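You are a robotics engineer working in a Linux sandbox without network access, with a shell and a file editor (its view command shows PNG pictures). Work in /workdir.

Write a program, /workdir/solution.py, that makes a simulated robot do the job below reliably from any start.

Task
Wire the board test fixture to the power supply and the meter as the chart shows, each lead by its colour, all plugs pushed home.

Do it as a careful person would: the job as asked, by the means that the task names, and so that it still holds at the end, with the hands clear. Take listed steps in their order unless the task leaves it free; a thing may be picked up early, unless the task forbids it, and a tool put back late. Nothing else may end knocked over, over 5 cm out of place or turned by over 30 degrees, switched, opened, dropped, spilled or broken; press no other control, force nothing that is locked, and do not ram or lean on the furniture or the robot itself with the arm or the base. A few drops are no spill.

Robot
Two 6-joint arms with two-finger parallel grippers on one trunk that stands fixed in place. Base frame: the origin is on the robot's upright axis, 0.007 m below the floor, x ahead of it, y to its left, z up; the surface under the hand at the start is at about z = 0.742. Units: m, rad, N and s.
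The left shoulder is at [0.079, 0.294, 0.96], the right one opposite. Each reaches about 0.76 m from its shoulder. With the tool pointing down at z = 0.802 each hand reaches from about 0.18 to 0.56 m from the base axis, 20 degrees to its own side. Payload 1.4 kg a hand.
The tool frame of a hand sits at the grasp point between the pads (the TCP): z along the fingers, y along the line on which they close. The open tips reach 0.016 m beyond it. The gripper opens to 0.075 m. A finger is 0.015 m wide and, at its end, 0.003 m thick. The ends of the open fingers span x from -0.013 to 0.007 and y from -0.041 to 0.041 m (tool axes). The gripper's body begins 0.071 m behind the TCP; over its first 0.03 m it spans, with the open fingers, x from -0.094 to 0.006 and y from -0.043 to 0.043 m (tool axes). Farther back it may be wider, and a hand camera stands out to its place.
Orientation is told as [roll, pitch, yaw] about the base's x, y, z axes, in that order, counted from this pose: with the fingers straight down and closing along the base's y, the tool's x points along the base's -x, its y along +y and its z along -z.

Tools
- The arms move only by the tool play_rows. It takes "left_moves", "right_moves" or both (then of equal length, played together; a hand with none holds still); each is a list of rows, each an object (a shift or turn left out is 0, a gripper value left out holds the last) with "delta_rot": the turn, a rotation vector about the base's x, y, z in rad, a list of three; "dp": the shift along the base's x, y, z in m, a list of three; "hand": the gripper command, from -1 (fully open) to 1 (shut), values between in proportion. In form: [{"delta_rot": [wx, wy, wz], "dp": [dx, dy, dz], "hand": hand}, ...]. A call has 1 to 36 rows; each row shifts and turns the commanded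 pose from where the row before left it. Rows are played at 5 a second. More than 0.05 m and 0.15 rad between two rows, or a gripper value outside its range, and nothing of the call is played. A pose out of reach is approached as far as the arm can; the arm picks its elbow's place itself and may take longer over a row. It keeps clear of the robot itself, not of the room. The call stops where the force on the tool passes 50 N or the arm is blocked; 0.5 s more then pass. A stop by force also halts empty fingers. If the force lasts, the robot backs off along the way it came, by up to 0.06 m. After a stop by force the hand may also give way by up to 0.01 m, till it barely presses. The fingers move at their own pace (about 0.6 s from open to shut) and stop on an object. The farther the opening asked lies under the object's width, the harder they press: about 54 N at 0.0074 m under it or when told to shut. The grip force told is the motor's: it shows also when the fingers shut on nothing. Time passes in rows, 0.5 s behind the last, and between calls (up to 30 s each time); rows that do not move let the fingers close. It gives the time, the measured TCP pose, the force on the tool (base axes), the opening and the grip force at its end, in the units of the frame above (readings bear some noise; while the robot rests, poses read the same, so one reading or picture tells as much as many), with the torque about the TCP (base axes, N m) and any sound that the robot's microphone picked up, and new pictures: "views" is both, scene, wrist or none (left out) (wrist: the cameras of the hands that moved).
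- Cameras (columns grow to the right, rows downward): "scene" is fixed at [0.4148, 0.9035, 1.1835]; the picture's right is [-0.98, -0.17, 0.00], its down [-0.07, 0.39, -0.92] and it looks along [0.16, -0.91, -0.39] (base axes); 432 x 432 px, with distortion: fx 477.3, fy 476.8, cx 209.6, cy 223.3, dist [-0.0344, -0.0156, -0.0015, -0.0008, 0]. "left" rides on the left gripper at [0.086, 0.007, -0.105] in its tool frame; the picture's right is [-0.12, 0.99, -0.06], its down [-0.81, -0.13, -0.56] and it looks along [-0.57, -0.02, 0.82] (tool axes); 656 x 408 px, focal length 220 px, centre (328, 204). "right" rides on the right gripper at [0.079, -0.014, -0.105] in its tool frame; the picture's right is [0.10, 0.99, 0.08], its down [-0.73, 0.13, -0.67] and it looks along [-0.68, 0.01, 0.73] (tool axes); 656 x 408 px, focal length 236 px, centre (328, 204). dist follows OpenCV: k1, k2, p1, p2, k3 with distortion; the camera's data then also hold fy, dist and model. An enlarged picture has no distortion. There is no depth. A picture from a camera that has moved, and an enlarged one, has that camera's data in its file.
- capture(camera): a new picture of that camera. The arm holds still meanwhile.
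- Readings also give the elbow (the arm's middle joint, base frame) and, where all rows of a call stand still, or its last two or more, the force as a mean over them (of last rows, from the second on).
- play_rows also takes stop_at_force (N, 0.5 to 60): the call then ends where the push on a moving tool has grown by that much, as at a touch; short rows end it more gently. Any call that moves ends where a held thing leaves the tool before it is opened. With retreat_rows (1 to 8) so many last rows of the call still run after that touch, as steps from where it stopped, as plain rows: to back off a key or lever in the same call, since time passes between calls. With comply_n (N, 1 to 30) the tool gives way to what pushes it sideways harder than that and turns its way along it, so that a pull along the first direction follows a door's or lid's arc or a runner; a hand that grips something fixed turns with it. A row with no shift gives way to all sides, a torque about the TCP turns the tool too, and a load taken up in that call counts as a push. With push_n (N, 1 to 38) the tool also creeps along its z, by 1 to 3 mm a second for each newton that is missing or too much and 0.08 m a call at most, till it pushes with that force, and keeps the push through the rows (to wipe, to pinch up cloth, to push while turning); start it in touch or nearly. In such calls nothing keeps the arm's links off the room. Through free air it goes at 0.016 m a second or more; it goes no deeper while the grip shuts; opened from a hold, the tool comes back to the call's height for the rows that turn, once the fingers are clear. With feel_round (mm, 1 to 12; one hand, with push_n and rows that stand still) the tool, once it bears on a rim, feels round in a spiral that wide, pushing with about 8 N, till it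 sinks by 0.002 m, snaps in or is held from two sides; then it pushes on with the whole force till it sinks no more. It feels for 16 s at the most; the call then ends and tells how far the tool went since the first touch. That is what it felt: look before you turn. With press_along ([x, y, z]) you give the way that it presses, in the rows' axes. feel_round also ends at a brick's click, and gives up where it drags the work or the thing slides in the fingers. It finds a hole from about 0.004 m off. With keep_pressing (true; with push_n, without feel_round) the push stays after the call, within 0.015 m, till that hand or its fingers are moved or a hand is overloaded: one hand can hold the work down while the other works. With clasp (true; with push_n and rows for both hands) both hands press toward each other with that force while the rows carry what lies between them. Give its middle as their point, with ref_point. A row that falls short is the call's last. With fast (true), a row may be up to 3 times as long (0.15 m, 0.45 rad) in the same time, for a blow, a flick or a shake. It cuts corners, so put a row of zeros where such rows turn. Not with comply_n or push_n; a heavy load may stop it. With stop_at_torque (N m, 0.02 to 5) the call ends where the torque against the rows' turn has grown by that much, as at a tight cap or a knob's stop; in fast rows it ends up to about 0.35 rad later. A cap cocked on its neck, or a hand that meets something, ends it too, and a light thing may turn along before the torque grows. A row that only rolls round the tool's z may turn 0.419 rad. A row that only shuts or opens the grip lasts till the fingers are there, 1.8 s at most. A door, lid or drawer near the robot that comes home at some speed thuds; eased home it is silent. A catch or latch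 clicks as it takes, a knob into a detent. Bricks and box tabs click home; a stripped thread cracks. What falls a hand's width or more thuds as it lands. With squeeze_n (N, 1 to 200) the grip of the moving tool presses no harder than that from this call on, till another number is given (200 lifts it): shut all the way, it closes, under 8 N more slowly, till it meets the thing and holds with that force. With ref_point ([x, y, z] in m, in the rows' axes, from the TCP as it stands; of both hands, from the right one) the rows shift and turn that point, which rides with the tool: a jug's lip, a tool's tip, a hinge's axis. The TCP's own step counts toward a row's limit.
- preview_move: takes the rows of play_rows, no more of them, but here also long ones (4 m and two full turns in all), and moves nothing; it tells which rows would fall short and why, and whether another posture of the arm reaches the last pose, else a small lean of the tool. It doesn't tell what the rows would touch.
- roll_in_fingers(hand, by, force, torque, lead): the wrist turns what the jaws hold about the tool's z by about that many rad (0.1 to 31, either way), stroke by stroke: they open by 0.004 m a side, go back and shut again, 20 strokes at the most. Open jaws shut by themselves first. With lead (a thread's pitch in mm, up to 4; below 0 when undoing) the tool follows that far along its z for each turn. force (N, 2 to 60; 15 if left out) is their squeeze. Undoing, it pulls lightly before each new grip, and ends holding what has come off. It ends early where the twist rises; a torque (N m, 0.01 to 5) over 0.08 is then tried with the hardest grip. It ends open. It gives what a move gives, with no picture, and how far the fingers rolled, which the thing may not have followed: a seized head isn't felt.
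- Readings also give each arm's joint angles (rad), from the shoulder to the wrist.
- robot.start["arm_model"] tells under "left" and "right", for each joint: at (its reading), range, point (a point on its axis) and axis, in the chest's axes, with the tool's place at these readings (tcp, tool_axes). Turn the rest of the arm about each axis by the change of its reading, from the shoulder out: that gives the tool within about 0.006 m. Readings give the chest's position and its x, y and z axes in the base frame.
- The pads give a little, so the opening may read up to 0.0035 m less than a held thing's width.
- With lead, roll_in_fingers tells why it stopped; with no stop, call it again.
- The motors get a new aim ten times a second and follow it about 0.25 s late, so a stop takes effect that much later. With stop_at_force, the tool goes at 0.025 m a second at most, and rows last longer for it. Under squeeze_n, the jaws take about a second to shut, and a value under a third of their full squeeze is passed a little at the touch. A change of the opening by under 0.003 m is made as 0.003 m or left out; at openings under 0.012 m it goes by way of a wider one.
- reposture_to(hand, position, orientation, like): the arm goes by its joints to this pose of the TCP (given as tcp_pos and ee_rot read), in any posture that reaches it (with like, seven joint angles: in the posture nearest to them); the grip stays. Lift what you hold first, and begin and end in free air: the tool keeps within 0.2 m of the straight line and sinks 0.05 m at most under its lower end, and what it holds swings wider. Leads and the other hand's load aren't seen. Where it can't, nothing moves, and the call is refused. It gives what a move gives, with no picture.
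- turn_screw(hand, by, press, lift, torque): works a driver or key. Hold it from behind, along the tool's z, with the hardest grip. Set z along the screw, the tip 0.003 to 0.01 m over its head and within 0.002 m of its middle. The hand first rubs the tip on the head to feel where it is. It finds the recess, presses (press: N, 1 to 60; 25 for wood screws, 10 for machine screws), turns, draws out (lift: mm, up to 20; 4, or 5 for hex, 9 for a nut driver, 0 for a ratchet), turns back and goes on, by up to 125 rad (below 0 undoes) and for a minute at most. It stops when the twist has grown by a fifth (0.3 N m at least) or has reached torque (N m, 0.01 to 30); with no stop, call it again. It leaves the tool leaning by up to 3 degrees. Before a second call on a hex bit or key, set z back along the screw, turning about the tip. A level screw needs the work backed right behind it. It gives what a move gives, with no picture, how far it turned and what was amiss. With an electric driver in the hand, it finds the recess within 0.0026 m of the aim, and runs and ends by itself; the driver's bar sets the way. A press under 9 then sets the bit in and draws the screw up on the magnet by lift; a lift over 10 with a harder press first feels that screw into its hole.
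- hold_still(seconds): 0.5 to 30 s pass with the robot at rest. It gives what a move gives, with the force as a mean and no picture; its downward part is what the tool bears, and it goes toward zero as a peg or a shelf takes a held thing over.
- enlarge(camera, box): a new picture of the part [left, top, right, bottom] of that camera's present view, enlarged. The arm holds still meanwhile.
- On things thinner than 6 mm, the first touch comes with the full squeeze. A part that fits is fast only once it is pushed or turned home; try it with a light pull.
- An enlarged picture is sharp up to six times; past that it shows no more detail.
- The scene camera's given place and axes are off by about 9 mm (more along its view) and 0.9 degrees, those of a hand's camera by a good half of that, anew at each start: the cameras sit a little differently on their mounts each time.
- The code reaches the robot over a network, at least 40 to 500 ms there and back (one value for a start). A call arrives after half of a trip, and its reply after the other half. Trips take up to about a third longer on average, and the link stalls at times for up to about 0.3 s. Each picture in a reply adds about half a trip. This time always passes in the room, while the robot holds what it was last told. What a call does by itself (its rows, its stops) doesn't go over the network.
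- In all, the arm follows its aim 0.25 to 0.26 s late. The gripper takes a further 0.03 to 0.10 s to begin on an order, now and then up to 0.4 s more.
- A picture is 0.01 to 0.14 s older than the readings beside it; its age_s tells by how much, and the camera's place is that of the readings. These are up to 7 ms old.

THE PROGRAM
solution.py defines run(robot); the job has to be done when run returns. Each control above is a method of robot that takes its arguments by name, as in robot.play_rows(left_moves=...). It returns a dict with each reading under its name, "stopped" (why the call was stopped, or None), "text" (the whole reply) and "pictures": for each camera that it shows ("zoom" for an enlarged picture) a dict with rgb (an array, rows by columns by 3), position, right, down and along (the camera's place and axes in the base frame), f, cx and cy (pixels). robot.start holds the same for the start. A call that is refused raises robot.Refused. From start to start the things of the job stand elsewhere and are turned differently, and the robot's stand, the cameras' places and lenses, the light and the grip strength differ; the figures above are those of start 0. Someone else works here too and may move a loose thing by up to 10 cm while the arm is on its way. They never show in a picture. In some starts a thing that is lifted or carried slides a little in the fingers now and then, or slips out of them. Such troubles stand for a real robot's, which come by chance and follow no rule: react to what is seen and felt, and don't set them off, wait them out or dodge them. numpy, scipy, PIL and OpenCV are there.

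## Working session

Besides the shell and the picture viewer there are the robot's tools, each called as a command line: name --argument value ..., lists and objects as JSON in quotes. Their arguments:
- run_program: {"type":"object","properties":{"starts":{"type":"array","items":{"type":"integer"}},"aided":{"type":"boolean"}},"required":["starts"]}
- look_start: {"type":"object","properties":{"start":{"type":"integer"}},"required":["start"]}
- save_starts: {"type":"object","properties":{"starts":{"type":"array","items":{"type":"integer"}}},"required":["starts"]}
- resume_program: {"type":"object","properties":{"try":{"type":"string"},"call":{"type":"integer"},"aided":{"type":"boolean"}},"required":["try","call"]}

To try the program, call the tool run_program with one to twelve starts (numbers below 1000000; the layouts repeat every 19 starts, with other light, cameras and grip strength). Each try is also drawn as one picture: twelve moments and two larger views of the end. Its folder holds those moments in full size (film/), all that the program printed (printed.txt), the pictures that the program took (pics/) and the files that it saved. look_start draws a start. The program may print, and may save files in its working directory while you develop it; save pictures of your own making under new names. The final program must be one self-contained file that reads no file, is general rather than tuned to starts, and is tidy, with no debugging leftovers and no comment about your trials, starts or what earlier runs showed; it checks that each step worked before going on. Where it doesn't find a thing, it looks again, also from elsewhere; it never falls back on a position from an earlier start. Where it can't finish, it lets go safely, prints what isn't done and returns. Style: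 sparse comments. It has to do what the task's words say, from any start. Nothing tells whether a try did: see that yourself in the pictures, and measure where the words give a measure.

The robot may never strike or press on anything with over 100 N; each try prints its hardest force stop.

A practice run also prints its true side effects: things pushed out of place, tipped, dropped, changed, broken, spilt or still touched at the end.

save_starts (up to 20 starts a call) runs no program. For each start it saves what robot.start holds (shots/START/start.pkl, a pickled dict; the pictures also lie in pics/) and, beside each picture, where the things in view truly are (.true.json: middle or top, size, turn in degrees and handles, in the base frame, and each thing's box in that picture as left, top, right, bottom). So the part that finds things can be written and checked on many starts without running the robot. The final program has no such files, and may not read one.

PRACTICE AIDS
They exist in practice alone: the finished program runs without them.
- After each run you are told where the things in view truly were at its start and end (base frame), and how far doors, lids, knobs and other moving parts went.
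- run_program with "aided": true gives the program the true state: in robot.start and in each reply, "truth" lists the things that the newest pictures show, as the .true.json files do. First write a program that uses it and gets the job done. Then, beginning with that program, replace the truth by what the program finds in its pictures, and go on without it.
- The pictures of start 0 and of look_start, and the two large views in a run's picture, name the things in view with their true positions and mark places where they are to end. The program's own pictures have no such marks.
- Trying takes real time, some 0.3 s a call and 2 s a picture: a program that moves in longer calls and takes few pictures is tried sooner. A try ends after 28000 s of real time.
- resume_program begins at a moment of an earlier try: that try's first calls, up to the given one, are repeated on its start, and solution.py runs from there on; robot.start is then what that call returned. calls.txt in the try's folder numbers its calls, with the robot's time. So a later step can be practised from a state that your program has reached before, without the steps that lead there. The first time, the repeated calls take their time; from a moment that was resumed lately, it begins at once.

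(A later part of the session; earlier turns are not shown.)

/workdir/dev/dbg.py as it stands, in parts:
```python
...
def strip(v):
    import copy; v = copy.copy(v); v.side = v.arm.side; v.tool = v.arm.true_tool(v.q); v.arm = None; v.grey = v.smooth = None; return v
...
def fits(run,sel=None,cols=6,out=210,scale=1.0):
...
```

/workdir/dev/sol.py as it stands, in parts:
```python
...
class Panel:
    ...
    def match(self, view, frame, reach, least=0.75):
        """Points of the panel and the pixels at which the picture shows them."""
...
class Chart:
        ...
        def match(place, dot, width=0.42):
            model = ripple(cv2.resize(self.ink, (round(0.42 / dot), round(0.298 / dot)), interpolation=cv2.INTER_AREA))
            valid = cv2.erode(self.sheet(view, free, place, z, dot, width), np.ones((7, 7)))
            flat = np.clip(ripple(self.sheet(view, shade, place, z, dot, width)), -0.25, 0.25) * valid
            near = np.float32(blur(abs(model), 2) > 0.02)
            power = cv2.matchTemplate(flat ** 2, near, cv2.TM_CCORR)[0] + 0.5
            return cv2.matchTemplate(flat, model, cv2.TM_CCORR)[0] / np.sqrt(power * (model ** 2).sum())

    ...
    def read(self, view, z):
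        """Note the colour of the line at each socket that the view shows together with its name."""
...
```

```bash
cd /workdir; cat lg.py; ./lg.py 052_start55 326-470 | cut -c1-220 | head -150
```

```text
#!/usr/bin/env python3
# lg.py run [n]: the lines before each trouble
import sys,re
L=[re.sub(r' +',' ',l.rstrip()).replace('[ ','[').replace(' ]',']').replace(' best','') for l in open(f'/workdir/runs/{sys.argv[1]}/log.txt') if not l.startswith('saved')]
a=sys.argv[2] if len(sys.argv)>2 else '5'
if '-' in a:
    lo,hi=map(int,a.split('-')); on=False
    for l in L:
        m=re.match(r' ?@(\d+)',l)
        if m: on=lo<=int(m[1])<hi
        if on and not (len(sys.argv)>3 and ' q [' in l): print(l[:130])
else:
    n=int(a); last=0
    for i,l in enumerate(L):
        if l.startswith(' !'): print('\n'.join(x[:130] for x in L[max(last,i-n):i+1])); last=i+1
 @326 right rear a8 r90 p[2.7 0.3 30.7] w 0.0103 cover 14.1
 61 black d [0.2 1.3 2.] [2.3 -0.6 0.3] q [0.74 0.49 0.32]
 socket [-0.6 -0.4] right 3.7
 socket [-1.4 0.9] left 3.4
 62 black d [-0.2 -1.4 -2.] [-0.4 0.6 1.3] q [0.66 0.74 0.33]
 63 black d [0. -0.1 0.] [-0. -0. 0.] q [0.74 0. 0.19]
 socket [-0.4 -0.4] right 3.3
 64 black d [0.1 -0.2 -0.1] [0.2 0.2 -0.] q [0.62 0.81 0.45]
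 hover [0.3 0.1 -2.5] [0.0003 -0.0001 -0.0001]
 7 [0.6 -1.6 7.9] [-1.8 -3. 2.9]
 12 [-1.1 -1.5 9.6] [-2.3 -1.8 8.4]
 17 [-1.2 -1.5 11.1] [-0.1 2.8 16.5]
 21 [-1.2 -2.3 12.6] [-0.3 2.7 19.]
 25 [-1.3 -4.4 14.5] [1.2 2.1 22.8]
 30 [-1.2 -5.8 18.3] [-0.7 1.5 27.6]
 35 [-1. -7.2 21.] [0. 0.8 31.9]
 39 [-1. -7.5 21.8] [0.4 3.7 37.]
 65 black d [0.4 1.3 -3.5] [1.2 0.5 -0.1] q [0.71 0.46 0.46]
 after [0.2 -0.5 12.]
@360 t625 b>fMINUS
 socket [-1.8 -0.3] left 2.7
 66 examine black d [0. 0.1 -3.] [-0.3 -0. 1.] q [0.52 0.39 0.07]
 socket [0.9 -1.4] right 3.0
 67 examine black d [-0. 0.2 -1.8] [0.4 -1.1 1.4] q [0.75 0.8 0.51]
 socket [-0.8 0.2] left 2.5
 68 examine black d [-0. 0.1 -2.6] [0.2 1. 0.8] q [0.66 0.58 0.28]
 69 black d [-2.2 0.2 -0.1] [0.4 1.5 2.1] q [0.65 0.31 0.35]
 70 black d [-0.1 -0. 0.3] [-0. 0.6 0.3] q [0.65 0.21 0.34]
 71 black d [-0. 0.7 -0.2] [0.1 0.4 -0.5] q [0.6 0.41 0.26]
 72 black d [0.1 -0. -0.1] [0.1 0.1 0.2] q [0.6 0.45 0.23]
 grip 10.0
 hover [0.1 -0. 12.] [0. 0. 0.]
 7 [0.2 -0.7 12.4] [0.2 0.8 5.3]
 12 [0.2 0.5 12.8] [-0.3 -1.6 12.8]
 17 [0.2 0.6 13.6] [0.5 -1. 17.1]
 21 [0.3 1.1 14.1] [-0.5 -1.9 19.6]
 25 [0.6 1.1 14.6] [0.2 0.9 24.2]
 30 [1. 1.4 15.2] [-0.3 -0.3 29.4]
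 35 [2.7 1.1 18.2] [-1.9 1.2 31.8]
 # 385 ['heard: snap']
 39 [4.7 2. 19.7] [-1.2 1.2 37.8]
@388 t677 y>fPROBE
 73 yellow d [-1.5 0.4 0.7] [1.6 -9. 2.7] q [0.94 0.89 0.69]
 74 yellow d [0.5 1.4 -0.2] [0.1 0.4 -0.] q [0.85 0.76 0.54]
 75 yellow d [-2.3 -0.6 -3.5] [0. 1.8 -1.4] q [0.95 0.83 0.76]
 76 yellow d [-0.6 1.7 0.1] [-2.2 1.7 -0.7] q [0.9 0.77 0.78]
 grip 10.0
 77 yellow d [-5.3 0.7 -1.5] [-0.8 -1.5 -0.4] q [0.93 0.74 0.8]
 @404 right rear a94 r-0 p[20.8 0.6 11.1] w 0.01 cover 14.4
 78 yellow d [-2.6 0.1 -1.4] [-0. 0.1 -0.1] q [0.94 0.83 0.83]
 79 yellow d [-0.8 -0.5 0.3] [0.3 3.8 0.4] q [0.87 0. 0.27]
 80 yellow d [-0.3 0.6 0.1] [0.3 -0.9 0.1] q [0.82 0. 0.21]
 take 10.0
 81 yellow d [-0.3 0.7 -1.] [-2.3 1. 0.2] q [0.82 0. 0.]
 82 yellow d [-0.2 1.6 -0.6] [-0.6 0.6 -0.1] q [0.84 0. 0.]
 83 yellow d [-0. 1.5 -0.7] [-1.7 0.9 0.2] q [0.85 0. 0.]
 @421 left front a137 r-90 p[1.9 -0.1 8.4] w 0.01 cover 10.3
 84 yellow d [0.2 -1.4 1.4] [2.8 -0.3 0.1] q [0.52 0. 0.47]
 85 yellow d [-0.1 -0.1 -5.6] [-1.2 0. -0.2] q [0.87 0. 0.]
 86 yellow d [0.6 0.6 2.1] [2.8 -0.2 -0.3] q [0.89 0. 0.]
 87 yellow d [0.1 -0.1 -2.2] [-0.8 -0. -0.1] q [0.88 0. 0.]
 88 yellow d [1.1 3.1 -2.1] [2.1 -1. -0.6] q [0.72 0.52 0.41]
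 89 yellow d [0.7 -1.1 -0.4] [0.7 1.4 0.2] q [0.75 0.86 0.27]
 take 10.3
 90 yellow d [-0.3 -5.8 -0.2] [3.7 -0.5 0.1] q [0.82 0.71 0.5]
 @444 right rear a10 r-90 p[-0.3 0.3 30.8] w 0.01 cover 13.9
 91 yellow d [-0.3 -0.6 -0.3] [7.6 0.7 0.2] q [0.9 0.59 0.62]
 socket [-1.4 0.5] right 3.8
 socket [-1.8 -0.3] left 3.0
 92 yellow d [0.6 0.5 -0.1] [1. 0.2 2.5] q [0.61 0.81 0.85]
 93 yellow d [-0. 0.1 -0.] [0.1 -0. 0.] q [0.84 0. 0.83]
 socket [-0.8 0.7] right 3.6
 94 yellow d [-0. 0.3 0.4] [0.2 -0.1 0.1] q [0.61 0.81 0.68]
 hover [0.1 -0.4 -2.5] [0.0004 0.0012 -0.0011]
 7 [-0.2 -2.8 1.2] [-0.2 -2.5 6.2]
 12 [-0.2 -2.4 1.6] [-1.7 -1.1 11.4]
 17 [0.3 -2.5 2.] [0.8 1.6 17.6]
 95 yellow d [-0.2 0.4 -0.] [0.8 0.3 -0.2] q [0.8 0.79 0.56]
 after [-0. -0.7 -0.3]
 96 yellow d [-0.3 -2.3 3.2] [-0.3 -0.4 -0.1] q [0.92 0.7 0.54]
 socket [0.6 0.9] right 3.5
 socket [0.2 -0.1] left 3.0
 97 yellow d [0.8 2.4 -3.7] [-0.9 -0.4 -1.3] q [0.64 0.48 0.62]
 98 yellow d [0.1 -0.1 -0.1] [0. 0. -0.] q [0.62 0. 0.68]
 socket [0.5 0.4] right 3.4
 99 yellow d [-0.1 0. 0.1] [0.2 -0. -0.2] q [0.8 0.45 0.54]
 hover [-0.5 0. -2.2] [-0.0003 0.0003 -0.0002]
 7 [0.5 -0.9 9.] [1. 3.1 2.9]
 # 506 ['heard: snap']
 12 [0.6 -1.9 15.4] [1.5 1. 9.]
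```

```bash
cd /workdir; cat src/80_plan.py
```

```text
# ---------------------------------------------------------------- choosing grips

PAD = np.array([(x, z) for z in range(-10, 17) for x in np.linspace(z - 21, 6, 20)]) * MM
# How far behind the front face a grip's cover ends: two hands fit on the body with a gap between them.
COVER = {"front": 9.5 * MM, "rear": 13.5 * MM}
OTHER_END = {"front": "rear", "rear": "front"}
ROLLS = np.arange(4) * 90 * DEG
STANDOFF = 50 * MM
GAPE, CORD_GAPE = 18 * MM, 32 * MM


def hold_for(end, angle, roll, cover=None, depth=None):
    """A plug's pose in the tool's frame, its axis turned by the angle from the fingers' toward the camera."""
    along, across = np.array([np.sin(angle), np.cos(angle)]), np.array([np.cos(angle), -np.sin(angle)])
    w = PAD @ across
    middle = 10 * MM * across[1] if depth is None else w.min() + depth if angle > 0 else w.max() - depth
    band = PAD[abs(w - middle) < 7 * MM] @ along
    x, z = along * ((band.max() if end == "rear" else band.min()) + (cover or COVER[end])) + across * middle
    return pose(ry(angle) @ rz(roll), (x, 0, z))


def cover_of(arm):
    x, y, z = apply(inverse(arm.hold), np.insert(PAD, 1, arm.hold[1, 3], axis=1)).T
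    band = z[np.hypot(x, y) < np.hypot(x, y).min() + 7 * MM]
    return -(band.max() if arm.end == "rear" else band.min())


def contact(plug, hold):
    """The area of a pad that lies on the plug's body, in square mm."""
    x, y, z = np.moveaxis(apply(inverse(hold), np.insert(PAD, 1, 0, axis=1)), -1, 0)
    breadth = plug.size[:2].sum() - span(plug, hold)
    on = (np.hypot(x, y) < breadth / 2 - MM) & (z < -MM) & (z > MM - plug.size[2])
    return on @ (27 - PAD[:, 1] / MM) / 20


def span(plug, hold):
    """The plug's size between the pads."""
    return plug.size[int(abs(hold[1, 1]) > abs(hold[1, 0]))]


def fingertips(tools, opening):
    return apply(tools, [(x * MM, y * (opening + 5 * MM), 16 * MM) for x in (-5, 6) for y in (-0.5, 0.5)])


def backed(hold, end, distance):
    """Where the plug is in the tool's frame when the open hand has drawn back from it and from its cord."""
    way = UP + hold[:3, 2] * (1 if end == "rear" else -1)
    return shifted(hold, distance * unit([1, 0, 0.6] if end == "rear" and hold[2, 2] > 0.7 else way))


def raised(tool, height):
    return shifted(tool, height * unit(2 * UP - tool[:3, 2]))


def squared(hold):
    """The hold once the pads have centred the plug and rolled it flat against them."""
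    roll = np.round(np.arctan2(hold[1, 0], hold[1, 1]) / ROLLS[1]) * ROLLS[1]
    return pose(ry(np.arctan2(hold[0, 2], hold[2, 2])) @ rz(roll), hold[:3, 3] * [1, 0, 1])


def wound_up(arm, q, hold):
    """The postures that the arm is told to take as it pushes a plug in."""
    return q + np.outer([0, 8, 16, 24, 32], arm.winding(q, hold[:3, 3]))


def insertion(rig, arm, plug, hold):
    """The cost and the pose in its socket of the best way to push a plug in with this hold, or None."""
    home = plug.T if plug.standing else rig.bench.seat(plug)
    seats = home @ pose(rz(np.arange(0, 360, 360 if plug.standing else 10 if plug.kind == "banana" else 180) * DEG))
    tools = seats @ inverse(hold)
    low, high = arm.solve(np.array([tools, shifted(tools, 0.04 * UP)]))
    ease = np.minimum(arm.ease(low), arm.ease(high))
    eyes = apply(tools, arm.mount[:3, 3])
    costs = (0.08 / np.clip(ease, 0.01, 0.4) + 0.2 * unit(eyes - home[:3, 3]) @ rig.bench.seat(plug)[:3, 1]
             + 0.3 * abs(low[:, 4] - np.pi / 2) + 0.5 * rig.space.hides(home[:3, 3] + 2 * MM * UP, eyes))
    for i in sorted(np.flatnonzero(ease > 0.06), key=lambda i: costs[i]):
        wound = wound_up(arm, low[i], hold)
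        strain = length((wound[-1] - low[i])[3:])
        if (strain < 0.5 and arm.ease(wound).min() > 0.03 and arm.leeway(wound).min() > 4 * MM
                and rig.fits(arm, low[i], span(plug, hold) + 8 * MM) and rig.room(arm, high[i], 0.02) > 8 * MM):
            return costs[i] + strain + 9 * strain ** 2, seats[i]
    return None


def sweep(arm, plug, hold, end):
    """A hand's balls in the plug's frame as it opens and draws back, the wider the farther they are from the plug."""
    balls = np.array([carried(inverse(backed(hold, end, back * STANDOFF)), arm.hand(span(plug, hold) + wider * GAPE, True))
                      for back, wider in ((0, 0), (0, 1), (0.25, 1), (0.6, 1), (1, 1))])
    balls[..., 3] += 0.07 * np.maximum(length(balls[..., :3] + 0.01 * UP) - 0.02, 0)
    return balls


def compatible(a, b):
    return all(min(apart(a[0], j), apart(i, b[0])) > MM for i, j in zip(a, b))


def rear_grips(rig, arm, plug):
    """Cost, angle and roll of the grips with which an arm can push a plug in."""
    return [(way[0], angle, roll + half) for angle in np.array([6, 14, 22, 30, 38]) * DEG for roll in ROLLS[:2]
            for way in [insertion(rig, arm, plug, hold_for("rear", angle, roll))] if way for half in (0, np.pi)]


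def front_grips(rig, arm, plug):
    """Cost, angle and roll of the grips from which an arm can pass a plug on to be pushed in."""
    kinds = ((0.6, 100), (0.6, 135), (0.55, 180), (0.5, -160), (0.5, -135), (0.55, -105))
    return [(cost + plan[0], angle * DEG, roll + half) for cost, angle in kinds for roll in ROLLS[:2]
            for plan in [meeting(rig, arm, plug, hold_for("front", angle * DEG, roll), "rear")] if plan for half in (0, np.pi)]


def meeting(rig, giver, plug, given, end, cover=None, rounds=3):
    """How the other hand can take that end of a plug: the grip's cost, both postures and the hold, or None."""
    taker, random, loops = rig.other(giver), rig.random, rig.bench.loops()
    giving = sweep(giver, plug, given, OTHER_END[end])
    grips = [(cost, hold, backed(hold, end, STANDOFF)) for cost, angle, roll in plug.grips[taker, end]
             for hold in [hold_for(end, angle, roll, cover)] if compatible(giving, sweep(taker, plug, hold, end))]
    if not grips:
        return None
    grip_costs, holds, waits = map(np.array, zip(*grips))
    goal = rig.bench.seat(plug)[:2, 3]
    way = (plug.mate.T[:2, 3] - 0.15 * rig.bench.row()[:2, 1] if plug.mate.standing else plug.T[:2, 3]) - goal
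    near = np.r_[goal + way * min(0.9, 0.24 / (length(way) + MM)), rig.bench.z + 0.11 + 0.07 * plug.mate.standing]

    def rough_costs(poses, kinds):
        places, tools = poses[:, :3, 3], poses @ inverse(holds)[kinds]
        q = np.array([giver.joints(poses @ inverse(given)), taker.joints(tools)])
        ease, q = np.array([giver.ease(q[0]), taker.ease(q[1])]), np.nan_to_num(q)
        effort = 0.1 / np.clip(ease, 0.05, 0.6) - 10 * np.minimum(ease, 0) + 0.15 * np.maximum(Arm.loads(q)[..., 0] - 12, 0)
        from_above = unit(apply(tools, taker.mount[:3, 3]) - places)[:, 2]
        return (8 * length(places - near) + 0.15 * length(q[0] - giver.q) + 0.4 * np.maximum(-poses[:, 2, 2], 0)
                + 2.5 * grip_costs[kinds] - 0.4 * from_above + effort.sum(axis=0))

    def postures(poses, kinds):
        return (giver.solve(poses @ inverse(np.array([[given], [backed(given, OTHER_END[end], STANDOFF)]]))),
                taker.solve(poses @ inverse(np.array([holds[kinds], waits[kinds]]))))

    def lack_of_room(poses, kinds):
        (a, b), places = postures(poses, kinds), poses[:, :3, 3]
        spare = [plug.slack(poses), rig.bench.inside(places) - 0.07, rig.space.distance(places) - 0.05,
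                 apart(carried(poses, plug.balls), loops) - 0.01]
        for arm, q, others in ((giver, a, taker.links(np.nan_to_num(b[0]))), (taker, b, giver.links(np.nan_to_num(a[0])))):
            spare += [*0.1 * (arm.ease(q) - 0.14), *rig.room(arm, np.nan_to_num(q), 0.03, others=others) - ROOM,
                      *apart(arm.balls(np.nan_to_num(q)), loops)]
        return np.maximum(np.negative(spare), 0).sum(axis=0)

    count, draw = 3000 * rounds, random.uniform
    places = np.c_[near[:2] + random.normal(0, 0.11, (count, 2)), rig.bench.z + draw(0.07, 0.28, count)]
    R = attitude(heading(places - giver.shoulder) + draw(-2.4, 2.4, count), draw(-1.4, 1.7, count), draw(-1.4, 1.4, count))
    poses = pose(R @ given[:3, :3], places)
    poses = np.repeat(poses[(giver.ease(giver.joints(poses @ inverse(given))) > 0.1) & (plug.slack(poses) > 0)], 6, axis=0)
    kinds, best = random.integers(len(grips), size=len(poses)), []
    for i in range(rounds if len(poses) else 0):
        costs = rough_costs(poses, kinds)
        chosen = np.argsort(costs + random.normal(0, 0.5, len(costs)))[:80]
        lack = lack_of_room(poses[chosen], kinds[chosen])
        best += zip(costs[chosen] + 40 * lack + 0.5 * (lack > 0), lack, poses[chosen], kinds[chosen])
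        best.sort(key=lambda option: option[0])
        poses, kinds = (np.repeat(column, 80, axis=0) for column in list(zip(*best[:12]))[2:])
        twists = Rotation.from_rotvec(random.normal(0, 0.18, (len(poses), 3))).as_matrix()
        poses = pose(twists @ poses[:, :3, :3], poses[:, :3, 3] + random.normal(0, 0.02, (len(poses), 3)))
        kinds = np.where(random.random(len(kinds)) < 0.6, kinds, random.integers(len(grips), size=len(kinds)))
    for _, lack, T, kind in best:
        if not lack:
            a, b = postures(T[None], [kind])
            return grip_costs[kind] + 2 * length(T[:3, 3] - near), a[0, 0], b[1, 0], holds[kind]
    return None


def litter(bench, plug, views):
    """Points at which the views show something beside a lying plug, or another lead above it."""
    middle, taken, free = apply(plug.T, MIDDLE), False, False
    balls = carried(plug.T, plug.balls * [1, 1, 1, 1.35])
    for view in views:
        own = plug.fit([view], plug.T, spreads(2, 1))[0]
        view.T = shifted(view.T, middle - apply(own, MIDDLE))
        points, bare, maps = colour_maps(bench, view, middle, 0.036)
        bare &= ~screened(view.eye, points, balls)
        taken |= bare & (sum(maps.values()) > 0.5)
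        free |= bare & (sum(maps.values()) < 0.3)
    found = [points[taken & ~free]]
    for height in np.arange(10, 60, 3) * MM if len(views) > 1 else ():
        taken = True
        for view in views:
            points, bare, maps = colour_maps(bench, view, middle, 0.036, height)
            others = np.array([maps[colour] > 0.5 for colour in maps if colour != plug.colour])
            taken &= others & bare & ~screened(view.eye, 2 * points - view.eye, balls[-1:])
        found.append(points[taken.any(axis=0)])
    return np.vstack(found)


def hindrance(rig, arm, plug, tools):
    """The cost of grips whose camera is hidden from the plug, that crowd the leads in place, or that have been tried."""
    eyes, loops = apply(tools, arm.mount[:3, 3]), rig.bench.loops()
    costs = -12 * np.minimum(apart(carried(tools, arm.hand(0)[:21]), loops), 0)
    for point in apply(plug.T, ENDS):
        costs += 0.8 * rig.space.hides(point, eyes - 0.015 * UP) + 0.2 * screened(point, eyes, loops * [1, 1, 1, 0.5])
    for tool in plug.approaches:
        costs += 0.7 * np.exp(-(length(eyes - apply(tool, arm.mount[:3, 3])) / 0.07) ** 2)
    return costs


def ways_to_grip(rig, plug, things, skew):
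    """Cost, arm, end, hold and opening of grips on a lying plug, with the hand turned off square by the skew."""
    ground = min(rig.bench.ground(apply(plug.T, MIDDLE)), apply(plug.T, plug.parts[0])[:, 2].min())
    for end, roll, lean in itertools.product(COVER, ROLLS, np.arange(-24, 25, 12) * DEG):
        depth = plug.size[int(abs(np.sin(roll)) > 0.5)] / 2
        holds = np.array([hold_for(end, a, roll, None, depth if abs(np.sin(a)) > 0.7 else None)
                          for a in np.arange(-175, 180, 10) * DEG])
        pivot, width = pose(p=apply(plug.T, -(5 if end == "front" else 20) * MM * UP)), span(plug, holds[0])
        tools = pivot @ pose(rz(skew)) @ inverse(pivot) @ plug.T @ inverse(holds @ pose(rz(lean)))
        holds, tools = holds[tools[:, 2, 2] < -0.5], tools[tools[:, 2, 2] < -0.5]
        slight = np.array([max(1 - contact(plug, hold) / (12 * (depth / MM - 1)), 0) for hold in holds])
        for arm, (gape, narrow) in itertools.product(rig.arms, ((16 * MM, 0), (10 * MM, 0.2), (6 * MM, 0.5))) if len(holds) else ():
            opening = width + gape + 0.015 * abs(skew)
            lift = np.maximum(ground - fingertips(tools, opening)[..., 2].min(axis=1) - MM, 0)
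            x, y, z = np.moveaxis(apply(inverse(tools), things), -1, 0)
            crowd = ((x < 8 * MM) & (x > z - 23 * MM) & (abs(y) < opening / 2 + 4 * MM)).sum(axis=1)
            ease = arm.ease(arm.joints(tools))
            costs = (narrow + 0.3 * np.sqrt(crowd) + 1.5 * abs(lean) + 5 * abs(skew) + 200 * lift + 5 * slight ** 2
                     + 0.06 / np.clip(ease, 0.01, 0.4) + 1.5 * (1 + tools[:, 2, 2]) + hindrance(rig, arm, plug, tools))
            for i in np.flatnonzero((ease > 0.06) & (lift < 3 * MM) & (slight < 0.6)):
                yield costs[i], arm, end, inverse(shifted(tools[i], lift[i] * UP)) @ plug.T, opening


def choose_grip(rig, plug, views, whim):
    """The arm, end, hold and opening with which to pick a plug up, or None; whim is how much chance has a say."""
    things, dead_end = litter(rig.bench, plug, views), 5.0
    options = [option for skew in (0, 10, -10, 22, -22) for option in ways_to_grip(rig, plug, things, skew * DEG)]
    onward = {(rig.other(arm), OTHER_END[end]): min(grips, default=[dead_end])[0] for (arm, end), grips in plug.grips.items()}
    hopes = [cost + onward[arm, end] + rig.random.normal(0, whim) for cost, arm, end, _, _ in options]
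    best, least, tried = None, np.inf, set()
    for i in np.argsort(hopes):
        _, arm, end, hold, opening = options[i]
        if hopes[i] > least - 0.1 or len(tried) > 14:
            break
        key, tool = (arm, end, (squared(hold)[:3, :3].round(1) + 0).tobytes()), plug.T @ inverse(hold)
        if key in tried or rig.space.clearance(carried(tool, arm.hand(opening)[:21])) < 0:
            continue
        q = arm.solve(np.array([raised(tool, height) for height in (4 * MM, 0.04)]))
        if arm.ease(q).min() > 0.06 and rig.fits(arm, q[0], opening) and rig.room(arm, q[1], opening) > 4 * MM:
            tried.add(key)
            plan = meeting(rig, arm, plug, squared(hold), OTHER_END[end])
            total = hopes[i] - onward[arm, end] + (plan[0] if plan else dead_end)
            if total < least:
                best, least = options[i][1:], total
    return best
```

```bash
cd /workdir; cat > /tmp/s.py <<'E'
import re,glob
for d in sorted(glob.glob('runs/*/log.txt')):
    n=int(d.split('/')[1][:3])
    if n<30: continue
    L=open(d).read().split('\n'); cur=None; out=[]; i=0
    seq=[]
    for i,l in enumerate(L):
        m=re.match(r'@\d+ t\d+ (\S+)',l)
        if m: cur=m[1][0]+m[1][2]
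        if l.strip().startswith('hover'):
            j=i+1; f=None; snap=False; dep=None
            while j<len(L) and (re.match(r'\s+(\d+) \[',L[j]) or L[j].strip().startswith('#')):
                m=re.match(r'\s+(\d+) \[(.*?)\]',L[j])
                if m: f=int(m[1]); dep=float(m[2].split()[2])
                if 'snap' in L[j]: snap=True
                j+=1
            out.append(f'{cur}{f}' + ('' if snap else f'x({dep})'))
    if len(out)>3: print(d.split('/')[1],' '.join(out))
E
python3 /tmp/s.py
```

```text
032_start42 wf17 ws17 ym21 yf21 bs21 bf21 rs25 rfNonex(None) rf21
032_start44 wf17 ws17 ym17 yf21 bf17 bs25 rs21 rf17
033_start38 wf21 wsNonex(None) wsNonex(None) ws17 bs21 bf25 rsNonex(None) rs21 rfNonex(None) rf21 ym25 yf35
033_start39 wf17 ws12 ym17 yf21 bs17 bf17 rs21 rf21
033_start40 wf12 ws12 rsNonex(None) rs17x(3.3) rs12 rf17 ym17 yf12 bf17
033_start60 wf17 ws12 bs17 bf17 rs17x(3.5) rs17 rfNonex(None) rfNonex(None) rfNonex(None) rfNonex(None) rfNonex(None) rf17 ym17 yf17
036_start43 wf17 ym30x(16.1) ym30x(19.2) ym39 ym39x(20.6) yf25 bs21 bf25 rs25
036_start45 wf21 ws25x(4.0) ws17 rs21 rf25 bs21 bf25 ym17x(1.8) ym21 yf17
036_start46 wf21 ws17 rs21 rf21 bs21 bf21 ym21 yfNonex(None) yf25
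036_start47 wf21 ws25 bs25 bf25 ym21 rs39x(17.8) rs25 rf39x(22.5) rf39x(23.5) rf39x(23.3)
046_start48 wf17 ws21 bs21 bf21 rs30 rf21 ym21 yf21 rs39x(21.6)
046_start50 wf12 ws17 bs17 bf17 rs17 rf12 ym17 yf12 ym39x(24.0)
046_start51 wf17 ws21 bs21 bf25 rs17 rf17 ym21
046_start52 wf12 ws39x(15.7) ws39x(14.4) ws25 bs17 bf17x(3.5) bf17 ym25 yf21 rs17 ym39x(22.7)
052_start53 wf21 ws21 bs25 bf25 yf25 ym21 rs21 rf25
052_start54 wf25 ws21 bs21 bf25 yf21 ym25 rs21 rf21
052_start55 wf12 ws12 bs17 bf39x(21.8) bf39 yf17x(2.0) yf12 ym17x(2.5) ym17 rs17 rf30 rf39x(18.4) rf39x(20.1) rf21x(14.2) rf35x(21.3) bf39x(24.5) bf39x(20.1) rf39x(20.0) rf39x(18.3) rf35x(18.1) rf39x(18.8)
052_start56 wf12 ws17 bs12 bf12 rs17 rf12 yf12 ym17
052_start59 wf12 ws17 bs12 bf12 rs17 rf17 yf17x(2.4) yf17 ym17
052_start66 wf12 ws12 bs12 bf12 yf12 ym12 rs35 rf12
```

```bash
cd /workdir; cat pics.py; sed -n 1,60p src/30_panel.py; grep -E "enlarge|capture" runs/052_start55/times.txt | awk '$1>=326 && $1<=388' | cut -c1-110
```

```text
#!/usr/bin/env python3
# pics.py run from to [cols scale step]
import sys,glob,cv2,numpy as np
run=sys.argv[1]; rng=[tuple(map(int,x.split('-'))) for x in sys.argv[2].split(',')]; cols=int(sys.argv[3]) if len(sys.argv)>3 else 4; sc=float(sys.argv[4]) if len(sys.argv)>4 else .5
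calls=[l.split() for l in open(f'/workdir/runs/{run}/calls.txt') if l[:1].isdigit()]
pc=[int(c[0]) for c in calls if c[3] in('enlarge','capture')]
fs=sorted([f for f in glob.glob(f'/workdir/runs/{run}/pics/*.png') if '/000_' not in f],key=lambda f:int(f.split('/')[-1].split('_')[0]))
pc=pc[-len(fs):]; fs=fs[-len(pc):]
ims=[]
for c,f in zip(pc,fs):
    if any(r[0]<=c<=r[-1] for r in rng):
        im=cv2.resize(cv2.imread(f)[::-1,::-1],None,fx=sc,fy=sc,interpolation=cv2.INTER_AREA); im=np.uint8((im/255.)**.7*255); cv2.putText(im,str(c),(4,14),0,.5,(0,255,255)); ims.append(im)
H=max(i.shape[0] for i in ims);W=max(i.shape[1] for i in ims)
ims=[cv2.copyMakeBorder(i,0,H-i.shape[0],0,W-i.shape[1],0) for i in ims]
while len(ims)%cols: ims.append(ims[0]*0)
cv2.imwrite('/workdir/v/a.png',np.vstack([np.hstack(ims[i:i+cols]) for i in range(0,len(ims),cols)])); print(len(ims))
# ---------------------------------------------------------------- instruments

# Width, depth and height of each case and the places of its sockets, in mm at scale 1.
CASES = {
    "supply": ((132, 151, 49.1), {"PLUS": (-40, -46), "MINUS": (0, -46), "USB": (40, -46)}),
    "fixture": ((166, 109, 30), {"PLUS": (-60, -28), "MINUS": (-20, -28), "CHARGE": (20, -28), "PROBE": (60, -28)}),
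    "meter": ((94, 156, 41.4), {"VOLTS": (-22, -48), "AMPS": (22, -48)}),
}
FITTINGS = {"supply": (-22, 22, -24, 24), "fixture": (-72, 72, -4, 48), "meter": (-24, 24, -26, 24)}
SLOTS = {"USB": (2.45, 6.2), "CHARGE": (1.7, 4.5)}
CLEAR = 1.8
DOT = 0.2 * MM
ART = np.array([[DOT, 0, -431.5 * DOT], [0, -DOT, 399.5 * DOT], [0, 0, 1]])


def unpack(code, rows, columns):
    bits = np.unpackbits(np.frombuffer(zlib.decompress(base64.b64decode(code)), np.uint8))
    return np.bitwise_xor.accumulate(bits[:rows * columns].reshape(rows, columns), axis=0)


class Panel:
    """The top face of an instrument: its print, its sockets and where it stands."""

    def __init__(self, name):
        self.name = name
        self.size = np.array(CASES[name][0]) * MM
        self.sockets = {label: np.array([x, y, 0]) * MM for label, (x, y) in CASES[name][1].items()}
        self.place = None
        self.patches = []
        art = np.zeros((800, 864), np.float32)
        x, y = np.meshgrid((np.arange(864) - 431.5) / 5, (399.5 - np.arange(800)) / 5)
        for label, (sx, sy) in CASES[name][1].items():
            r = np.hypot(x - sx, y - sy)
            if label == "MINUS":
                art += (r < 3.1) & (r > 2.3)
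                self.patches.append((sx - 6, sx + 6, sy - 6, sy + 6))
                continue
            hole = r < 2.2
            if label in SLOTS:
                hole = (abs(x - sx) < SLOTS[label][0] + 0.2) & (abs(y - sy) < SLOTS[label][1] + 0.2)
            art += 0.85 * ((r < 10.08) & ~hole)
            self.patches.append((sx - 14, sx + 14, sy - 12.5, sy + 14))
        for (x0, x1, y0, y1), code in PRINT[name].values():
            art[400 - 5 * y1:400 - 5 * y0, 432 + 5 * x0:432 + 5 * x1] = unpack(code, 5 * (y1 - y0), 5 * (x1 - x0))
            cuts = np.linspace(x0, x1, round((x1 - x0) / 19) + 1)
            self.patches += [(a, b, y0, y1) for a, b in zip(cuts, cuts[1:])]
        self.patches = np.array([[(a, c), (b, c), (b, d), (a, d)] for a, b, c, d in self.patches]) * MM
        self.arts = [cv2.resize(art, None, fx=0.5 ** k, fy=0.5 ** k, interpolation=cv2.INTER_AREA) for k in range(4)]

    def frame(self, bench, place=None):
        """Panel to world, with the scale in it."""
        x, y, yaw = self.place if place is None else place
        return pose(rz(yaw) * bench.scale, [x, y, bench.z + self.size[2] * bench.scale])

    def draw(self, H, size):
        """The print as a camera would see it through the homography H."""
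        middle = self.patches.mean(axis=(0, 1))
        ends = cv2.perspectiveTransform(np.array([[middle, middle + [DOT, 0], middle + [0, DOT]]]), H)[0]
        per_dot = np.linalg.norm(ends[1:] - ends[0], axis=1).max()
        over = 3 if per_dot < 0.8 else 2
326 enlarge cpu 0.0 real 1.0 sim 0.0 hand_over>inspect>close_up 
332 enlarge cpu 0.0 real 1.1 sim 0.0 line_up>inspect>close_up 
333 enlarge cpu 0.1 real 1.6 sim 0.0 _run_module_as_main>_run_code>line_up 
335 enlarge cpu 0.0 real 1.3 sim 0.0 line_up>triangulate>socket_view 
337 enlarge cpu 0.0 real 1.2 sim 0.0 line_up>triangulate>socket_view 
339 enlarge cpu 0.0 real 1.2 sim 0.0 _run_code>poise>socket_view 
358 enlarge cpu 0.0 real 1.2 sim 0.0 push>inspect>close_up 
362 enlarge cpu 0.0 real 0.5 sim 0.0 _run_code>examine>socket_view 
364 enlarge cpu 0.0 real 0.6 sim 0.0 _run_code>examine>socket_view 
366 enlarge cpu 0.0 real 0.5 sim 0.0 _run_code>examine>socket_view 
370 enlarge cpu 0.0 real 1.1 sim 0.0 grasp>look_again>close_up 
372 enlarge cpu 0.0 real 1.1 sim 0.0 grasp>look_again>close_up 
```

```bash
cd /workdir; ./pics.py 052_start55 326-372 4 0.6
```

```text
12
```

View /workdir/v/a.png

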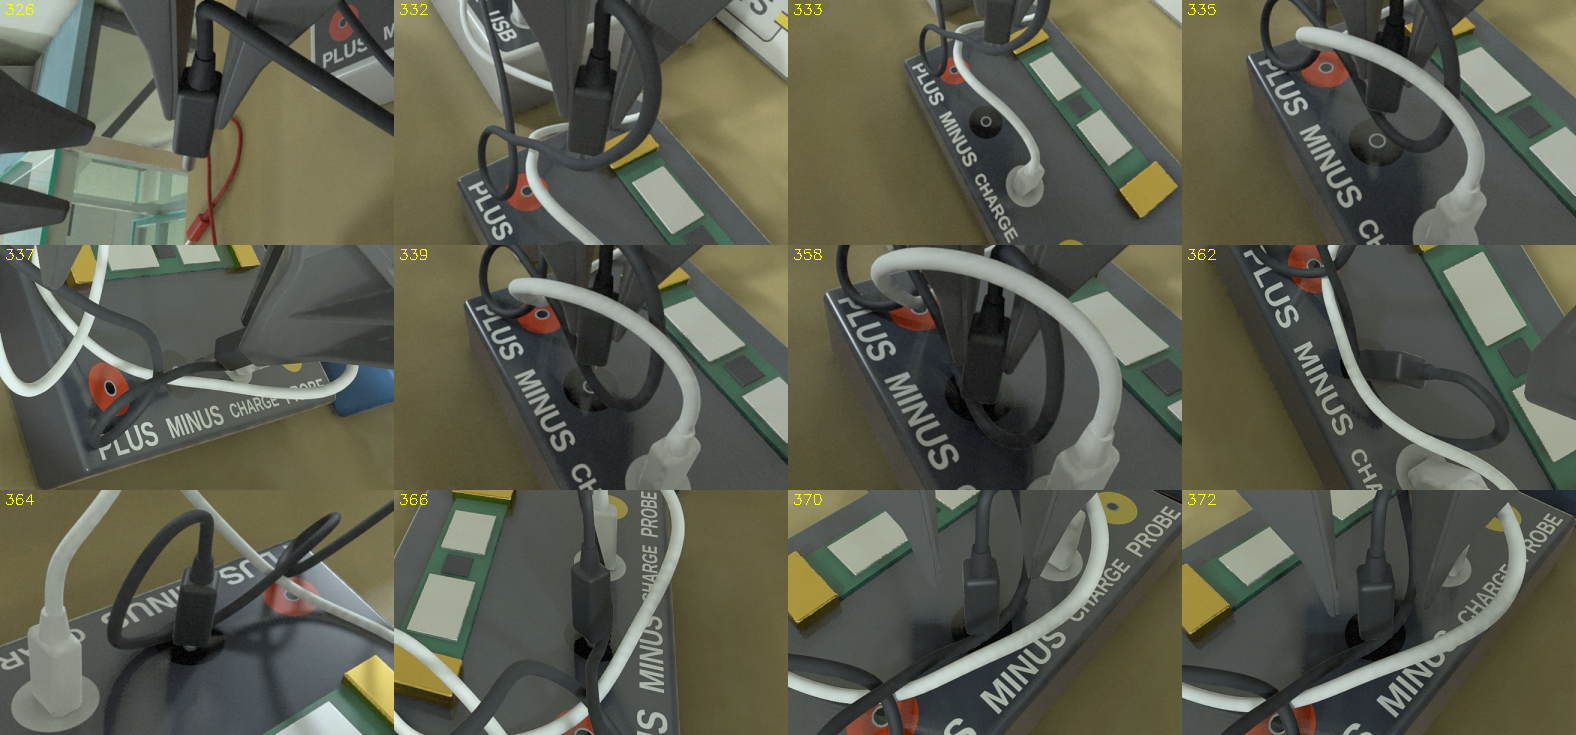

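```bash
cd /workdir; cat > /tmp/s.py <<'E'
import re,glob
for d in sorted(glob.glob('runs/*/log.txt')):
    n=int(d.split('/')[1][:3])
    if n<30: continue
    L=open(d).read().split('\n'); out=[]; last=None
    for i,l in enumerate(L):
        m=re.match(r'\s+\d+ examine (\w+) d \[(.*?)\] \[(.*?)\] q \[(.*?)\]',l)
        if m: out.append(f"{m[1][0]}{-float(m[2].split()[2]):.1f}({float(m[4].split()[0]):.1f},{float(m[4].split()[2]):.1f})".replace('0.','.'))
        if l.startswith('@') and out and out[-1]!='|': out.append('|')
    if len(out)>3: print(d.split('/')[1],' '.join(out))
E
python3 /tmp/s.py
```

```text
032_start42 y.6(.8,.2) y-.4(.8,.2) w.1(.7,.1) b.2(.5,.2) r.0(.7,.2) w-.1(.5,.4) w.6(.7,.2) b.0(.6,.2) r.1(.9,.3)
032_start44 y.7(.9,.1) y-.0(.9,.3) w.4(.7,.1) b.4(.7,.3) r.0(.6,.1) w.0(.9,.3) b-.2(.6,.2) r.1(.9,.2)
033_start38 y.9(.8,.2) y1.1(.7,.3) y.5(.8,.4) w2.1(.7,.1) w.5(.5,.3) b.1(.7,.3) r.1(.6,.2) w.2(.8,.4) b.1(.4,.4) b-.3(.3,.2) b-.0(.5,.2) b-.2(.4,.3) b.0(.7,.2) r-.0(.8,.3)
033_start39 y.6(.8,.1) y.6(.8,.3) w.6(.8,.1) b1.1(.6,.3) b.9(.6,.3) b1.1(.5,.4) b.9(.7,.2) r.1(.6,.4) r-.1(.9,.2) w.7(.8,.1) b.0(.7,.5) r.2(.9,.4)
033_start40 y.3(.4,.2) y4.9(.3,.3) y3.1(.4,.2) y.3(.1,.4) y-.6(.3,.1) y-.1(.7,.5) w.7(.5,.4) b.6(.4,.3) b-.1(.6,.4) r-.1(.8,.3) w.2(.8,.3) r.5(.7,.5) |
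033_start60 y-.4(.7,.2) y-.3(.8,.4) w.2(.8,.0) b.1(.3,.3) b-.2(.9,.1) r.5(.8,.2) w.3(.7,.4) b-.2(.4,.3) b-.4(.6,.0) r-.1(.7,.4)
036_start43 y1.1(.8,.2) y2.4(.8,.1) y3.0(.7,.2) | y1.3(.7,.3) y2.5(.8,.1) y3.8(.9,.2) | y3.1(.8,.2) y2.9(.8,.2) y3.3(.8,.5) |
036_start45 y.1(.8,.2) y.5(.8,.2) w.2(.8,.0) b.3(.6,.3) r-.1(.8,.3) w-.1(.7,.5) b.4(.6,.3) r-.1(.7,.4)
036_start46 y-.2(.8,.2) y.2(.9,.5) w1.1(.8,.1) w-.1(.6,.1) b.8(.6,.3) r.1(.8,.2) w.3(.8,.4) b-.3(.7,.2) r.1(.8,.2)
036_start47 r1.6(.7,.4) r2.4(.9,.3) r1.4(.8,.4) | r1.8(.6,.3) r2.5(.9,.2) r1.1(.8,.3) | r1.8(.8,.5) r2.7(.9,.3) r1.0(.8,.5) y.7(.2,.3) y.0(.4,.2) r.1(.8,.2) b2.7(.4,.6) b2.8(.7,.4) b2.0(.4,.0) b2.6(.6,.3) b3.0(.7,.4) w3.0(.6,.4) w-.3(.5,.3) w1.3(.6,.7) w-.2(.7,.2) w.8(.1,.0) w5.0(.1,.8) w5.1(.0,.8) w5.1(.0,.8) b2.7(.1,.3) b3.6(.2,.1) b3.2(.1,.1) b2.7(.1,.1) r1.7(.6,.4) r1.7(.9,.3) r1.1(.8,.4) |
046_start48 y.2(.7,.1) y-.7(.7,.3) w.7(.6,.1) b.1(.8,.3) r.4(.9,.2) w.0(.7,.3) b-.1(.7,.3) r2.7(.8,.2) r3.3(.8,.2) r2.2(.9,.2) | r3.0(.8,.4) r3.3(.8,.3) r2.0(.8,.1) | r1.0(.7,.1) y.1(.8,.3) y.2(.9,.4) w1.0(.6,.1) b.4(.8,.3) r-.1(.9,.2) w.4(.8,.3) b.1(.7,.4) r.9(.8,.2)
046_start50 y1.7(.8,.1) y1.5(.8,.2) y1.3(.8,.1) y-.0(.8,.1) w.5(.8,.1) b.4(.4,.3) b-.5(.9,.2) r.5(.8,.4) w-.2(.7,.3) b.4(.6,.4) r.3(.8,.3) | y1.3(.8,.2) y1.5(.8,.3) y1.4(.8,.2) | y.9(.8,.2) y-.0(.8,.2) y.2(.8,.2) w.2(.8,.2) b.6(.4,.4) b.0(.9,.2) r.4(.8,.3) w.1(.7,.3) b-.0(.6,.5) r.6(.8,.4)
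046_start51 y.4(.9,.2) w.4(.5,.0) b.6(.6,.3) r.4(.8,.4) w-.2(.7,.3) b.1(.6,.4) r.4(.5,.4) |
046_start52 y3.2(.8,.1) y3.0(.8,.2) y2.7(.8,.1) y-.4(.8,.2) w.7(.8,.1) b.0(.6,.2) w.5(.7,.3) b-.0(.6,.3) r.0(.9,.3) | y2.4(.8,.1) y2.7(.8,.2) y3.0(.8,.1) | y.1(.8,.2) |
052_start53 y.4(.9,.1) y.3(.9,.2) w1.1(.7,.3) w.1(.6,.3) b.0(.5,.5) r.2(.8,.4) w.5(.9,.2) b.1(.6,.3) r-.1(.8,.4)
052_start54 y.3(.8,.3) y.2(.8,.5) w.2(.6,.2) b.3(.6,.2) r.3(.9,.4) w.6(.5,.4) w.9(.6,.2) b.0(.6,.4) r-.2(.9,.4)
052_start55 b3.0(.5,.1) b1.8(.8,.5) b2.6(.7,.3) | y.6(.8,.3) y-.2(.8,.3) w-.1(.6,.3) b3.6(.7,.2) b1.9(.5,.1) b-.3(.6,.2) r4.2(.9,.3) r3.6(.8,.2) r3.4(.8,.3) w.1(.8,.1) b.1(.7,.3) r-.0(.8,.3) | r4.2(.9,.4) r3.0(.8,.4) r3.2(.8,.5) | r3.4(.9,.3) r3.3(.9,.2) r3.9(.8,.4) | r3.6(.8,.3) r3.6(.8,.3) r2.8(.8,.2) | r2.8(.7,.5) r3.8(.9,.2) r3.2(.8,.2) y.4(.8,.4) y-.2(.9,.3) w-.2(.7,.1) b3.4(.7,.3) b2.6(.7,.3) b2.6(.5,.5) b4.3(.6,.4) r3.4(.9,.3) r4.1(.9,.3) r2.8(.7,.2) w-.1(.4,.1) w.8(.8,.3) b.6(.6,.3) r-.0(.9,.3) | b3.8(.8,.2) b1.9(.7,.3) b2.9(.7,.5) | b3.1(.6,.3) b2.2(.8,.4) b2.4(.6,.3) b3.4(.5,.4) b2.3(.7,.4) | b2.2(.7,.2) b.0(.6,.1) | r3.6(.9,.2) r4.2(.8,.4) r3.6(.7,.2) | r4.1(.9,.4) r4.1(.8,.2) r4.0(.7,.3) | r3.1(.8,.4) r3.2(.8,.2) r2.8(.7,.2) | r3.7(.9,.4) r3.8(.9,.3) r2.5(.7,.2) y.2(.8,.1) y-.2(.9,.2) w.1(.6,.2) b3.4(.7,.3) b2.3(.6,.3) b2.6(.7,.3) r4.2(.9,.5) r3.2(.9,.3) r3.2(.7,.2) w-.4(.8,.3) b.3(.6,.3) r.0(.9,.4)
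052_start56 y-.0(.9,.1) y.1(.9,.4) w.7(.2,.0) w.7(.6,.2) b.2(.5,.3) r.9(.9,.3) w3.9(.3,.1) w.9(.5,.1) b.2(.7,.3) r.2(.9,.2)
052_start59 y.2(.9,.2) y.2(.9,.3) w.1(.6,.0) b-.2(.5,.5) b-.4(.6,.4) r.0(.8,.2) w.2(.9,.4) b.2(.6,.4) r.3(.8,.3)
052_start66 y.5(.8,.2) y.5(.9,.3) w1.7(.8,.1) w.2(.6,.4) b.8(.6,.2) r.3(.8,.4) w-.1(.6,.3) b-.1(.6,.3) r-.1(.8,.3)
```

```bash
cd /workdir; grep -n "examine red" runs/046_start48/log.txt | cut -c1-120; grep -n "examine yellow" runs/046_start52/log.txt runs/046_start50/log.txt| cut -c1-150; ls runs/046_start48 | grep -v -E "^fit|^rig"; tail -30 runs/046_start48/printed.txt | cut -c1-200
```

```text
437:  218 examine red d [-0.   0.1 -0.4] [ 0.3 -0.3 -7.1] q [0.94 0.82 0.2 ]
443:  221 examine red d [ 0.2 -0.  -2.7] [-0.3 -1.1  0.5] q [0.77 0.53 0.17]
445:  222 examine red d [ 0.2  0.  -3.3] [ 0.1 -1.2  4. ] q [0.81 0.86 0.23]
447:  223 examine red d [ 0.   0.  -2.2] [-0.1 -0.7  1.4] q [0.86 0.29 0.16]
451:  224 examine red d [ 0.1 -0.  -3. ] [-0.6 -1.   0.3] q [0.77 0.61 0.41]
453:  225 examine red d [ 0.1  0.  -3.3] [ 0.2 -1.1  5.3] q [0.82 0.87 0.33]
455:  226 examine red d [-0.1  0.  -2. ] [-0.  -0.8  0.8] q [0.85 0.31 0.12]
473:  230 examine red d [ 0.2 -0.1 -1. ] [-0.8 -0.9  0.3] q [0.71 0.58 0.12]
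483:  235 examine red d [-0.1 -0.   0.1] [-0.3 -0.1 -7.1] q [0.94 0.76 0.22]
489:  238 examine red d [ 0.1 -0.1 -0.9] [-0.5 -1.2 -0. ] q [0.76 0.55 0.16]
runs/046_start52/log.txt:420:  215 examine yellow d [ 0.  -0.  -3.2] [  0.4   0.6 -13.2] q [0.77 0.5  0.15]
runs/046_start52/log.txt:422:  216 examine yellow d [-0. -0. -3.] [-0.5  0.3  3.2] q [0.84 0.76 0.2 ]
runs/046_start52/log.txt:424:  217 examine yellow d [ 0.  -0.1 -2.7] [  0.2   1.2 -11.7] q [0.8  0.84 0.09]
runs/046_start52/log.txt:426:  218 examine yellow d [-0.1  0.   0.4] [-1.2 -0.2 10.2] q [0.85 0.76 0.22]
runs/046_start52/log.txt:440:  224 examine yellow d [ 0.  -0.1 -2.4] [ 0.9 -0.1 -5.7] q [0.81 0.43 0.1 ]
runs/046_start52/log.txt:442:  225 examine yellow d [-0.1  0.  -2.7] [-0.1  0.5  3.7] q [0.84 0.87 0.2 ]
runs/046_start52/log.txt:444:  226 examine yellow d [-0.  -0.1 -3. ] [  0.2   0.2 -14.4] q [0.8  0.38 0.1 ]
runs/046_start52/log.txt:462:  230 examine yellow d [ 0.1 -0.1 -0.1] [ 1.1 -0.5  0.4] q [0.81 0.45 0.22]
runs/046_start50/log.txt:303:  155 examine yellow d [-0.   0.  -1.7] [ 0.1 -0.7  5.9] q [0.81 0.82 0.11]
runs/046_start50/log.txt:305:  156 examine yellow d [-0.1  0.  -1.5] [-0.1  0.2 -6.2] q [0.85 0.8  0.23]
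runs/046_start50/log.txt:307:  157 examine yellow d [-0.1 -0.  -1.3] [ 1.3 -0.3 -5.5] q [0.85 0.77 0.08]
runs/046_start50/log.txt:309:  158 examine yellow d [ 0. -0.  0.] [ 0.7  0.6 -1.9] q [0.85 0.56 0.15]
runs/046_start50/log.txt:327:  166 examine yellow d [-0.1 -0.2 -1.3] [ 0.6 -0.5  7.6] q [0.84 0.88 0.19]
runs/046_start50/log.txt:329:  167 examine yellow d [-0.1  0.1 -1.5] [ -0.3  -0.  -11.5] q [0.82 0.84 0.3 ]
runs/046_start50/log.txt:331:  168 examine yellow d [-0.  -0.1 -1.4] [ 0.5 -0.   9.7] q [0.8  0.79 0.2 ]
runs/046_start50/log.txt:349:  172 examine yellow d [-0.1  0.  -0.9] [-0.3 -0.8  5.5] q [0.81 0.86 0.22]
runs/046_start50/log.txt:351:  173 examine yellow d [-0.1  0.   0. ] [-0.1 -1.2  4.6] q [0.81 0.82 0.25]
runs/046_start50/log.txt:353:  174 examine yellow d [-0.  -0.1 -0.2] [ 0.2  0.2 -1.7] q [0.85 0.66 0.16]
calls.txt
film
film.png
log.txt
pics
printed.txt
solution.py
times.txt
@48 t121 w>fCHARGE
@135 t287 w>sUSB
  ! 242 white lead to supply USB: the plug did not go in
@242 t480 w>sUSB
@343 t670 b>sMINUS
@440 t846 b>fMINUS
@504 t968 r>sPLUS
@595 t1124 r>fPLUS
@683 t1288 y>mVOLTS
@752 t1414 y>fPROBE
  ! 805 yellow lead to fixture PROBE: could not find the plug
@805 t1536 y>fPROBE
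  ! 864 yellow lead to fixture PROBE: could not find the plug
@864 t1638 y>fPROBE
@973 t1841 r>sPLUS
@1002 t1897 r>sPLUS
HOME 8 real 3223
```

```bash
cd /workdir/dev; cat > /tmp/a.py <<'E'
from dbg import *
fits('046_start48',[221,222,223,225,230,238],6,260); import shutil; shutil.copy('/workdir/v/a.png','/workdir/v/a1.png')
fits('046_start52',[215,216,217,225,226,230],6,260); shutil.copy('/workdir/v/a.png','/workdir/v/a2.png')
fits('046_start50',[155,156,157,167,172,173],6,260); shutil.copy('/workdir/v/a.png','/workdir/v/a3.png')
cv2.imwrite('/workdir/v/a.png',np.vstack([cv2.imread(f'/workdir/v/a{i}.png') for i in (1,2,3)]))
E
python3 - < /tmp/a.py
```

```text
(no output)
```

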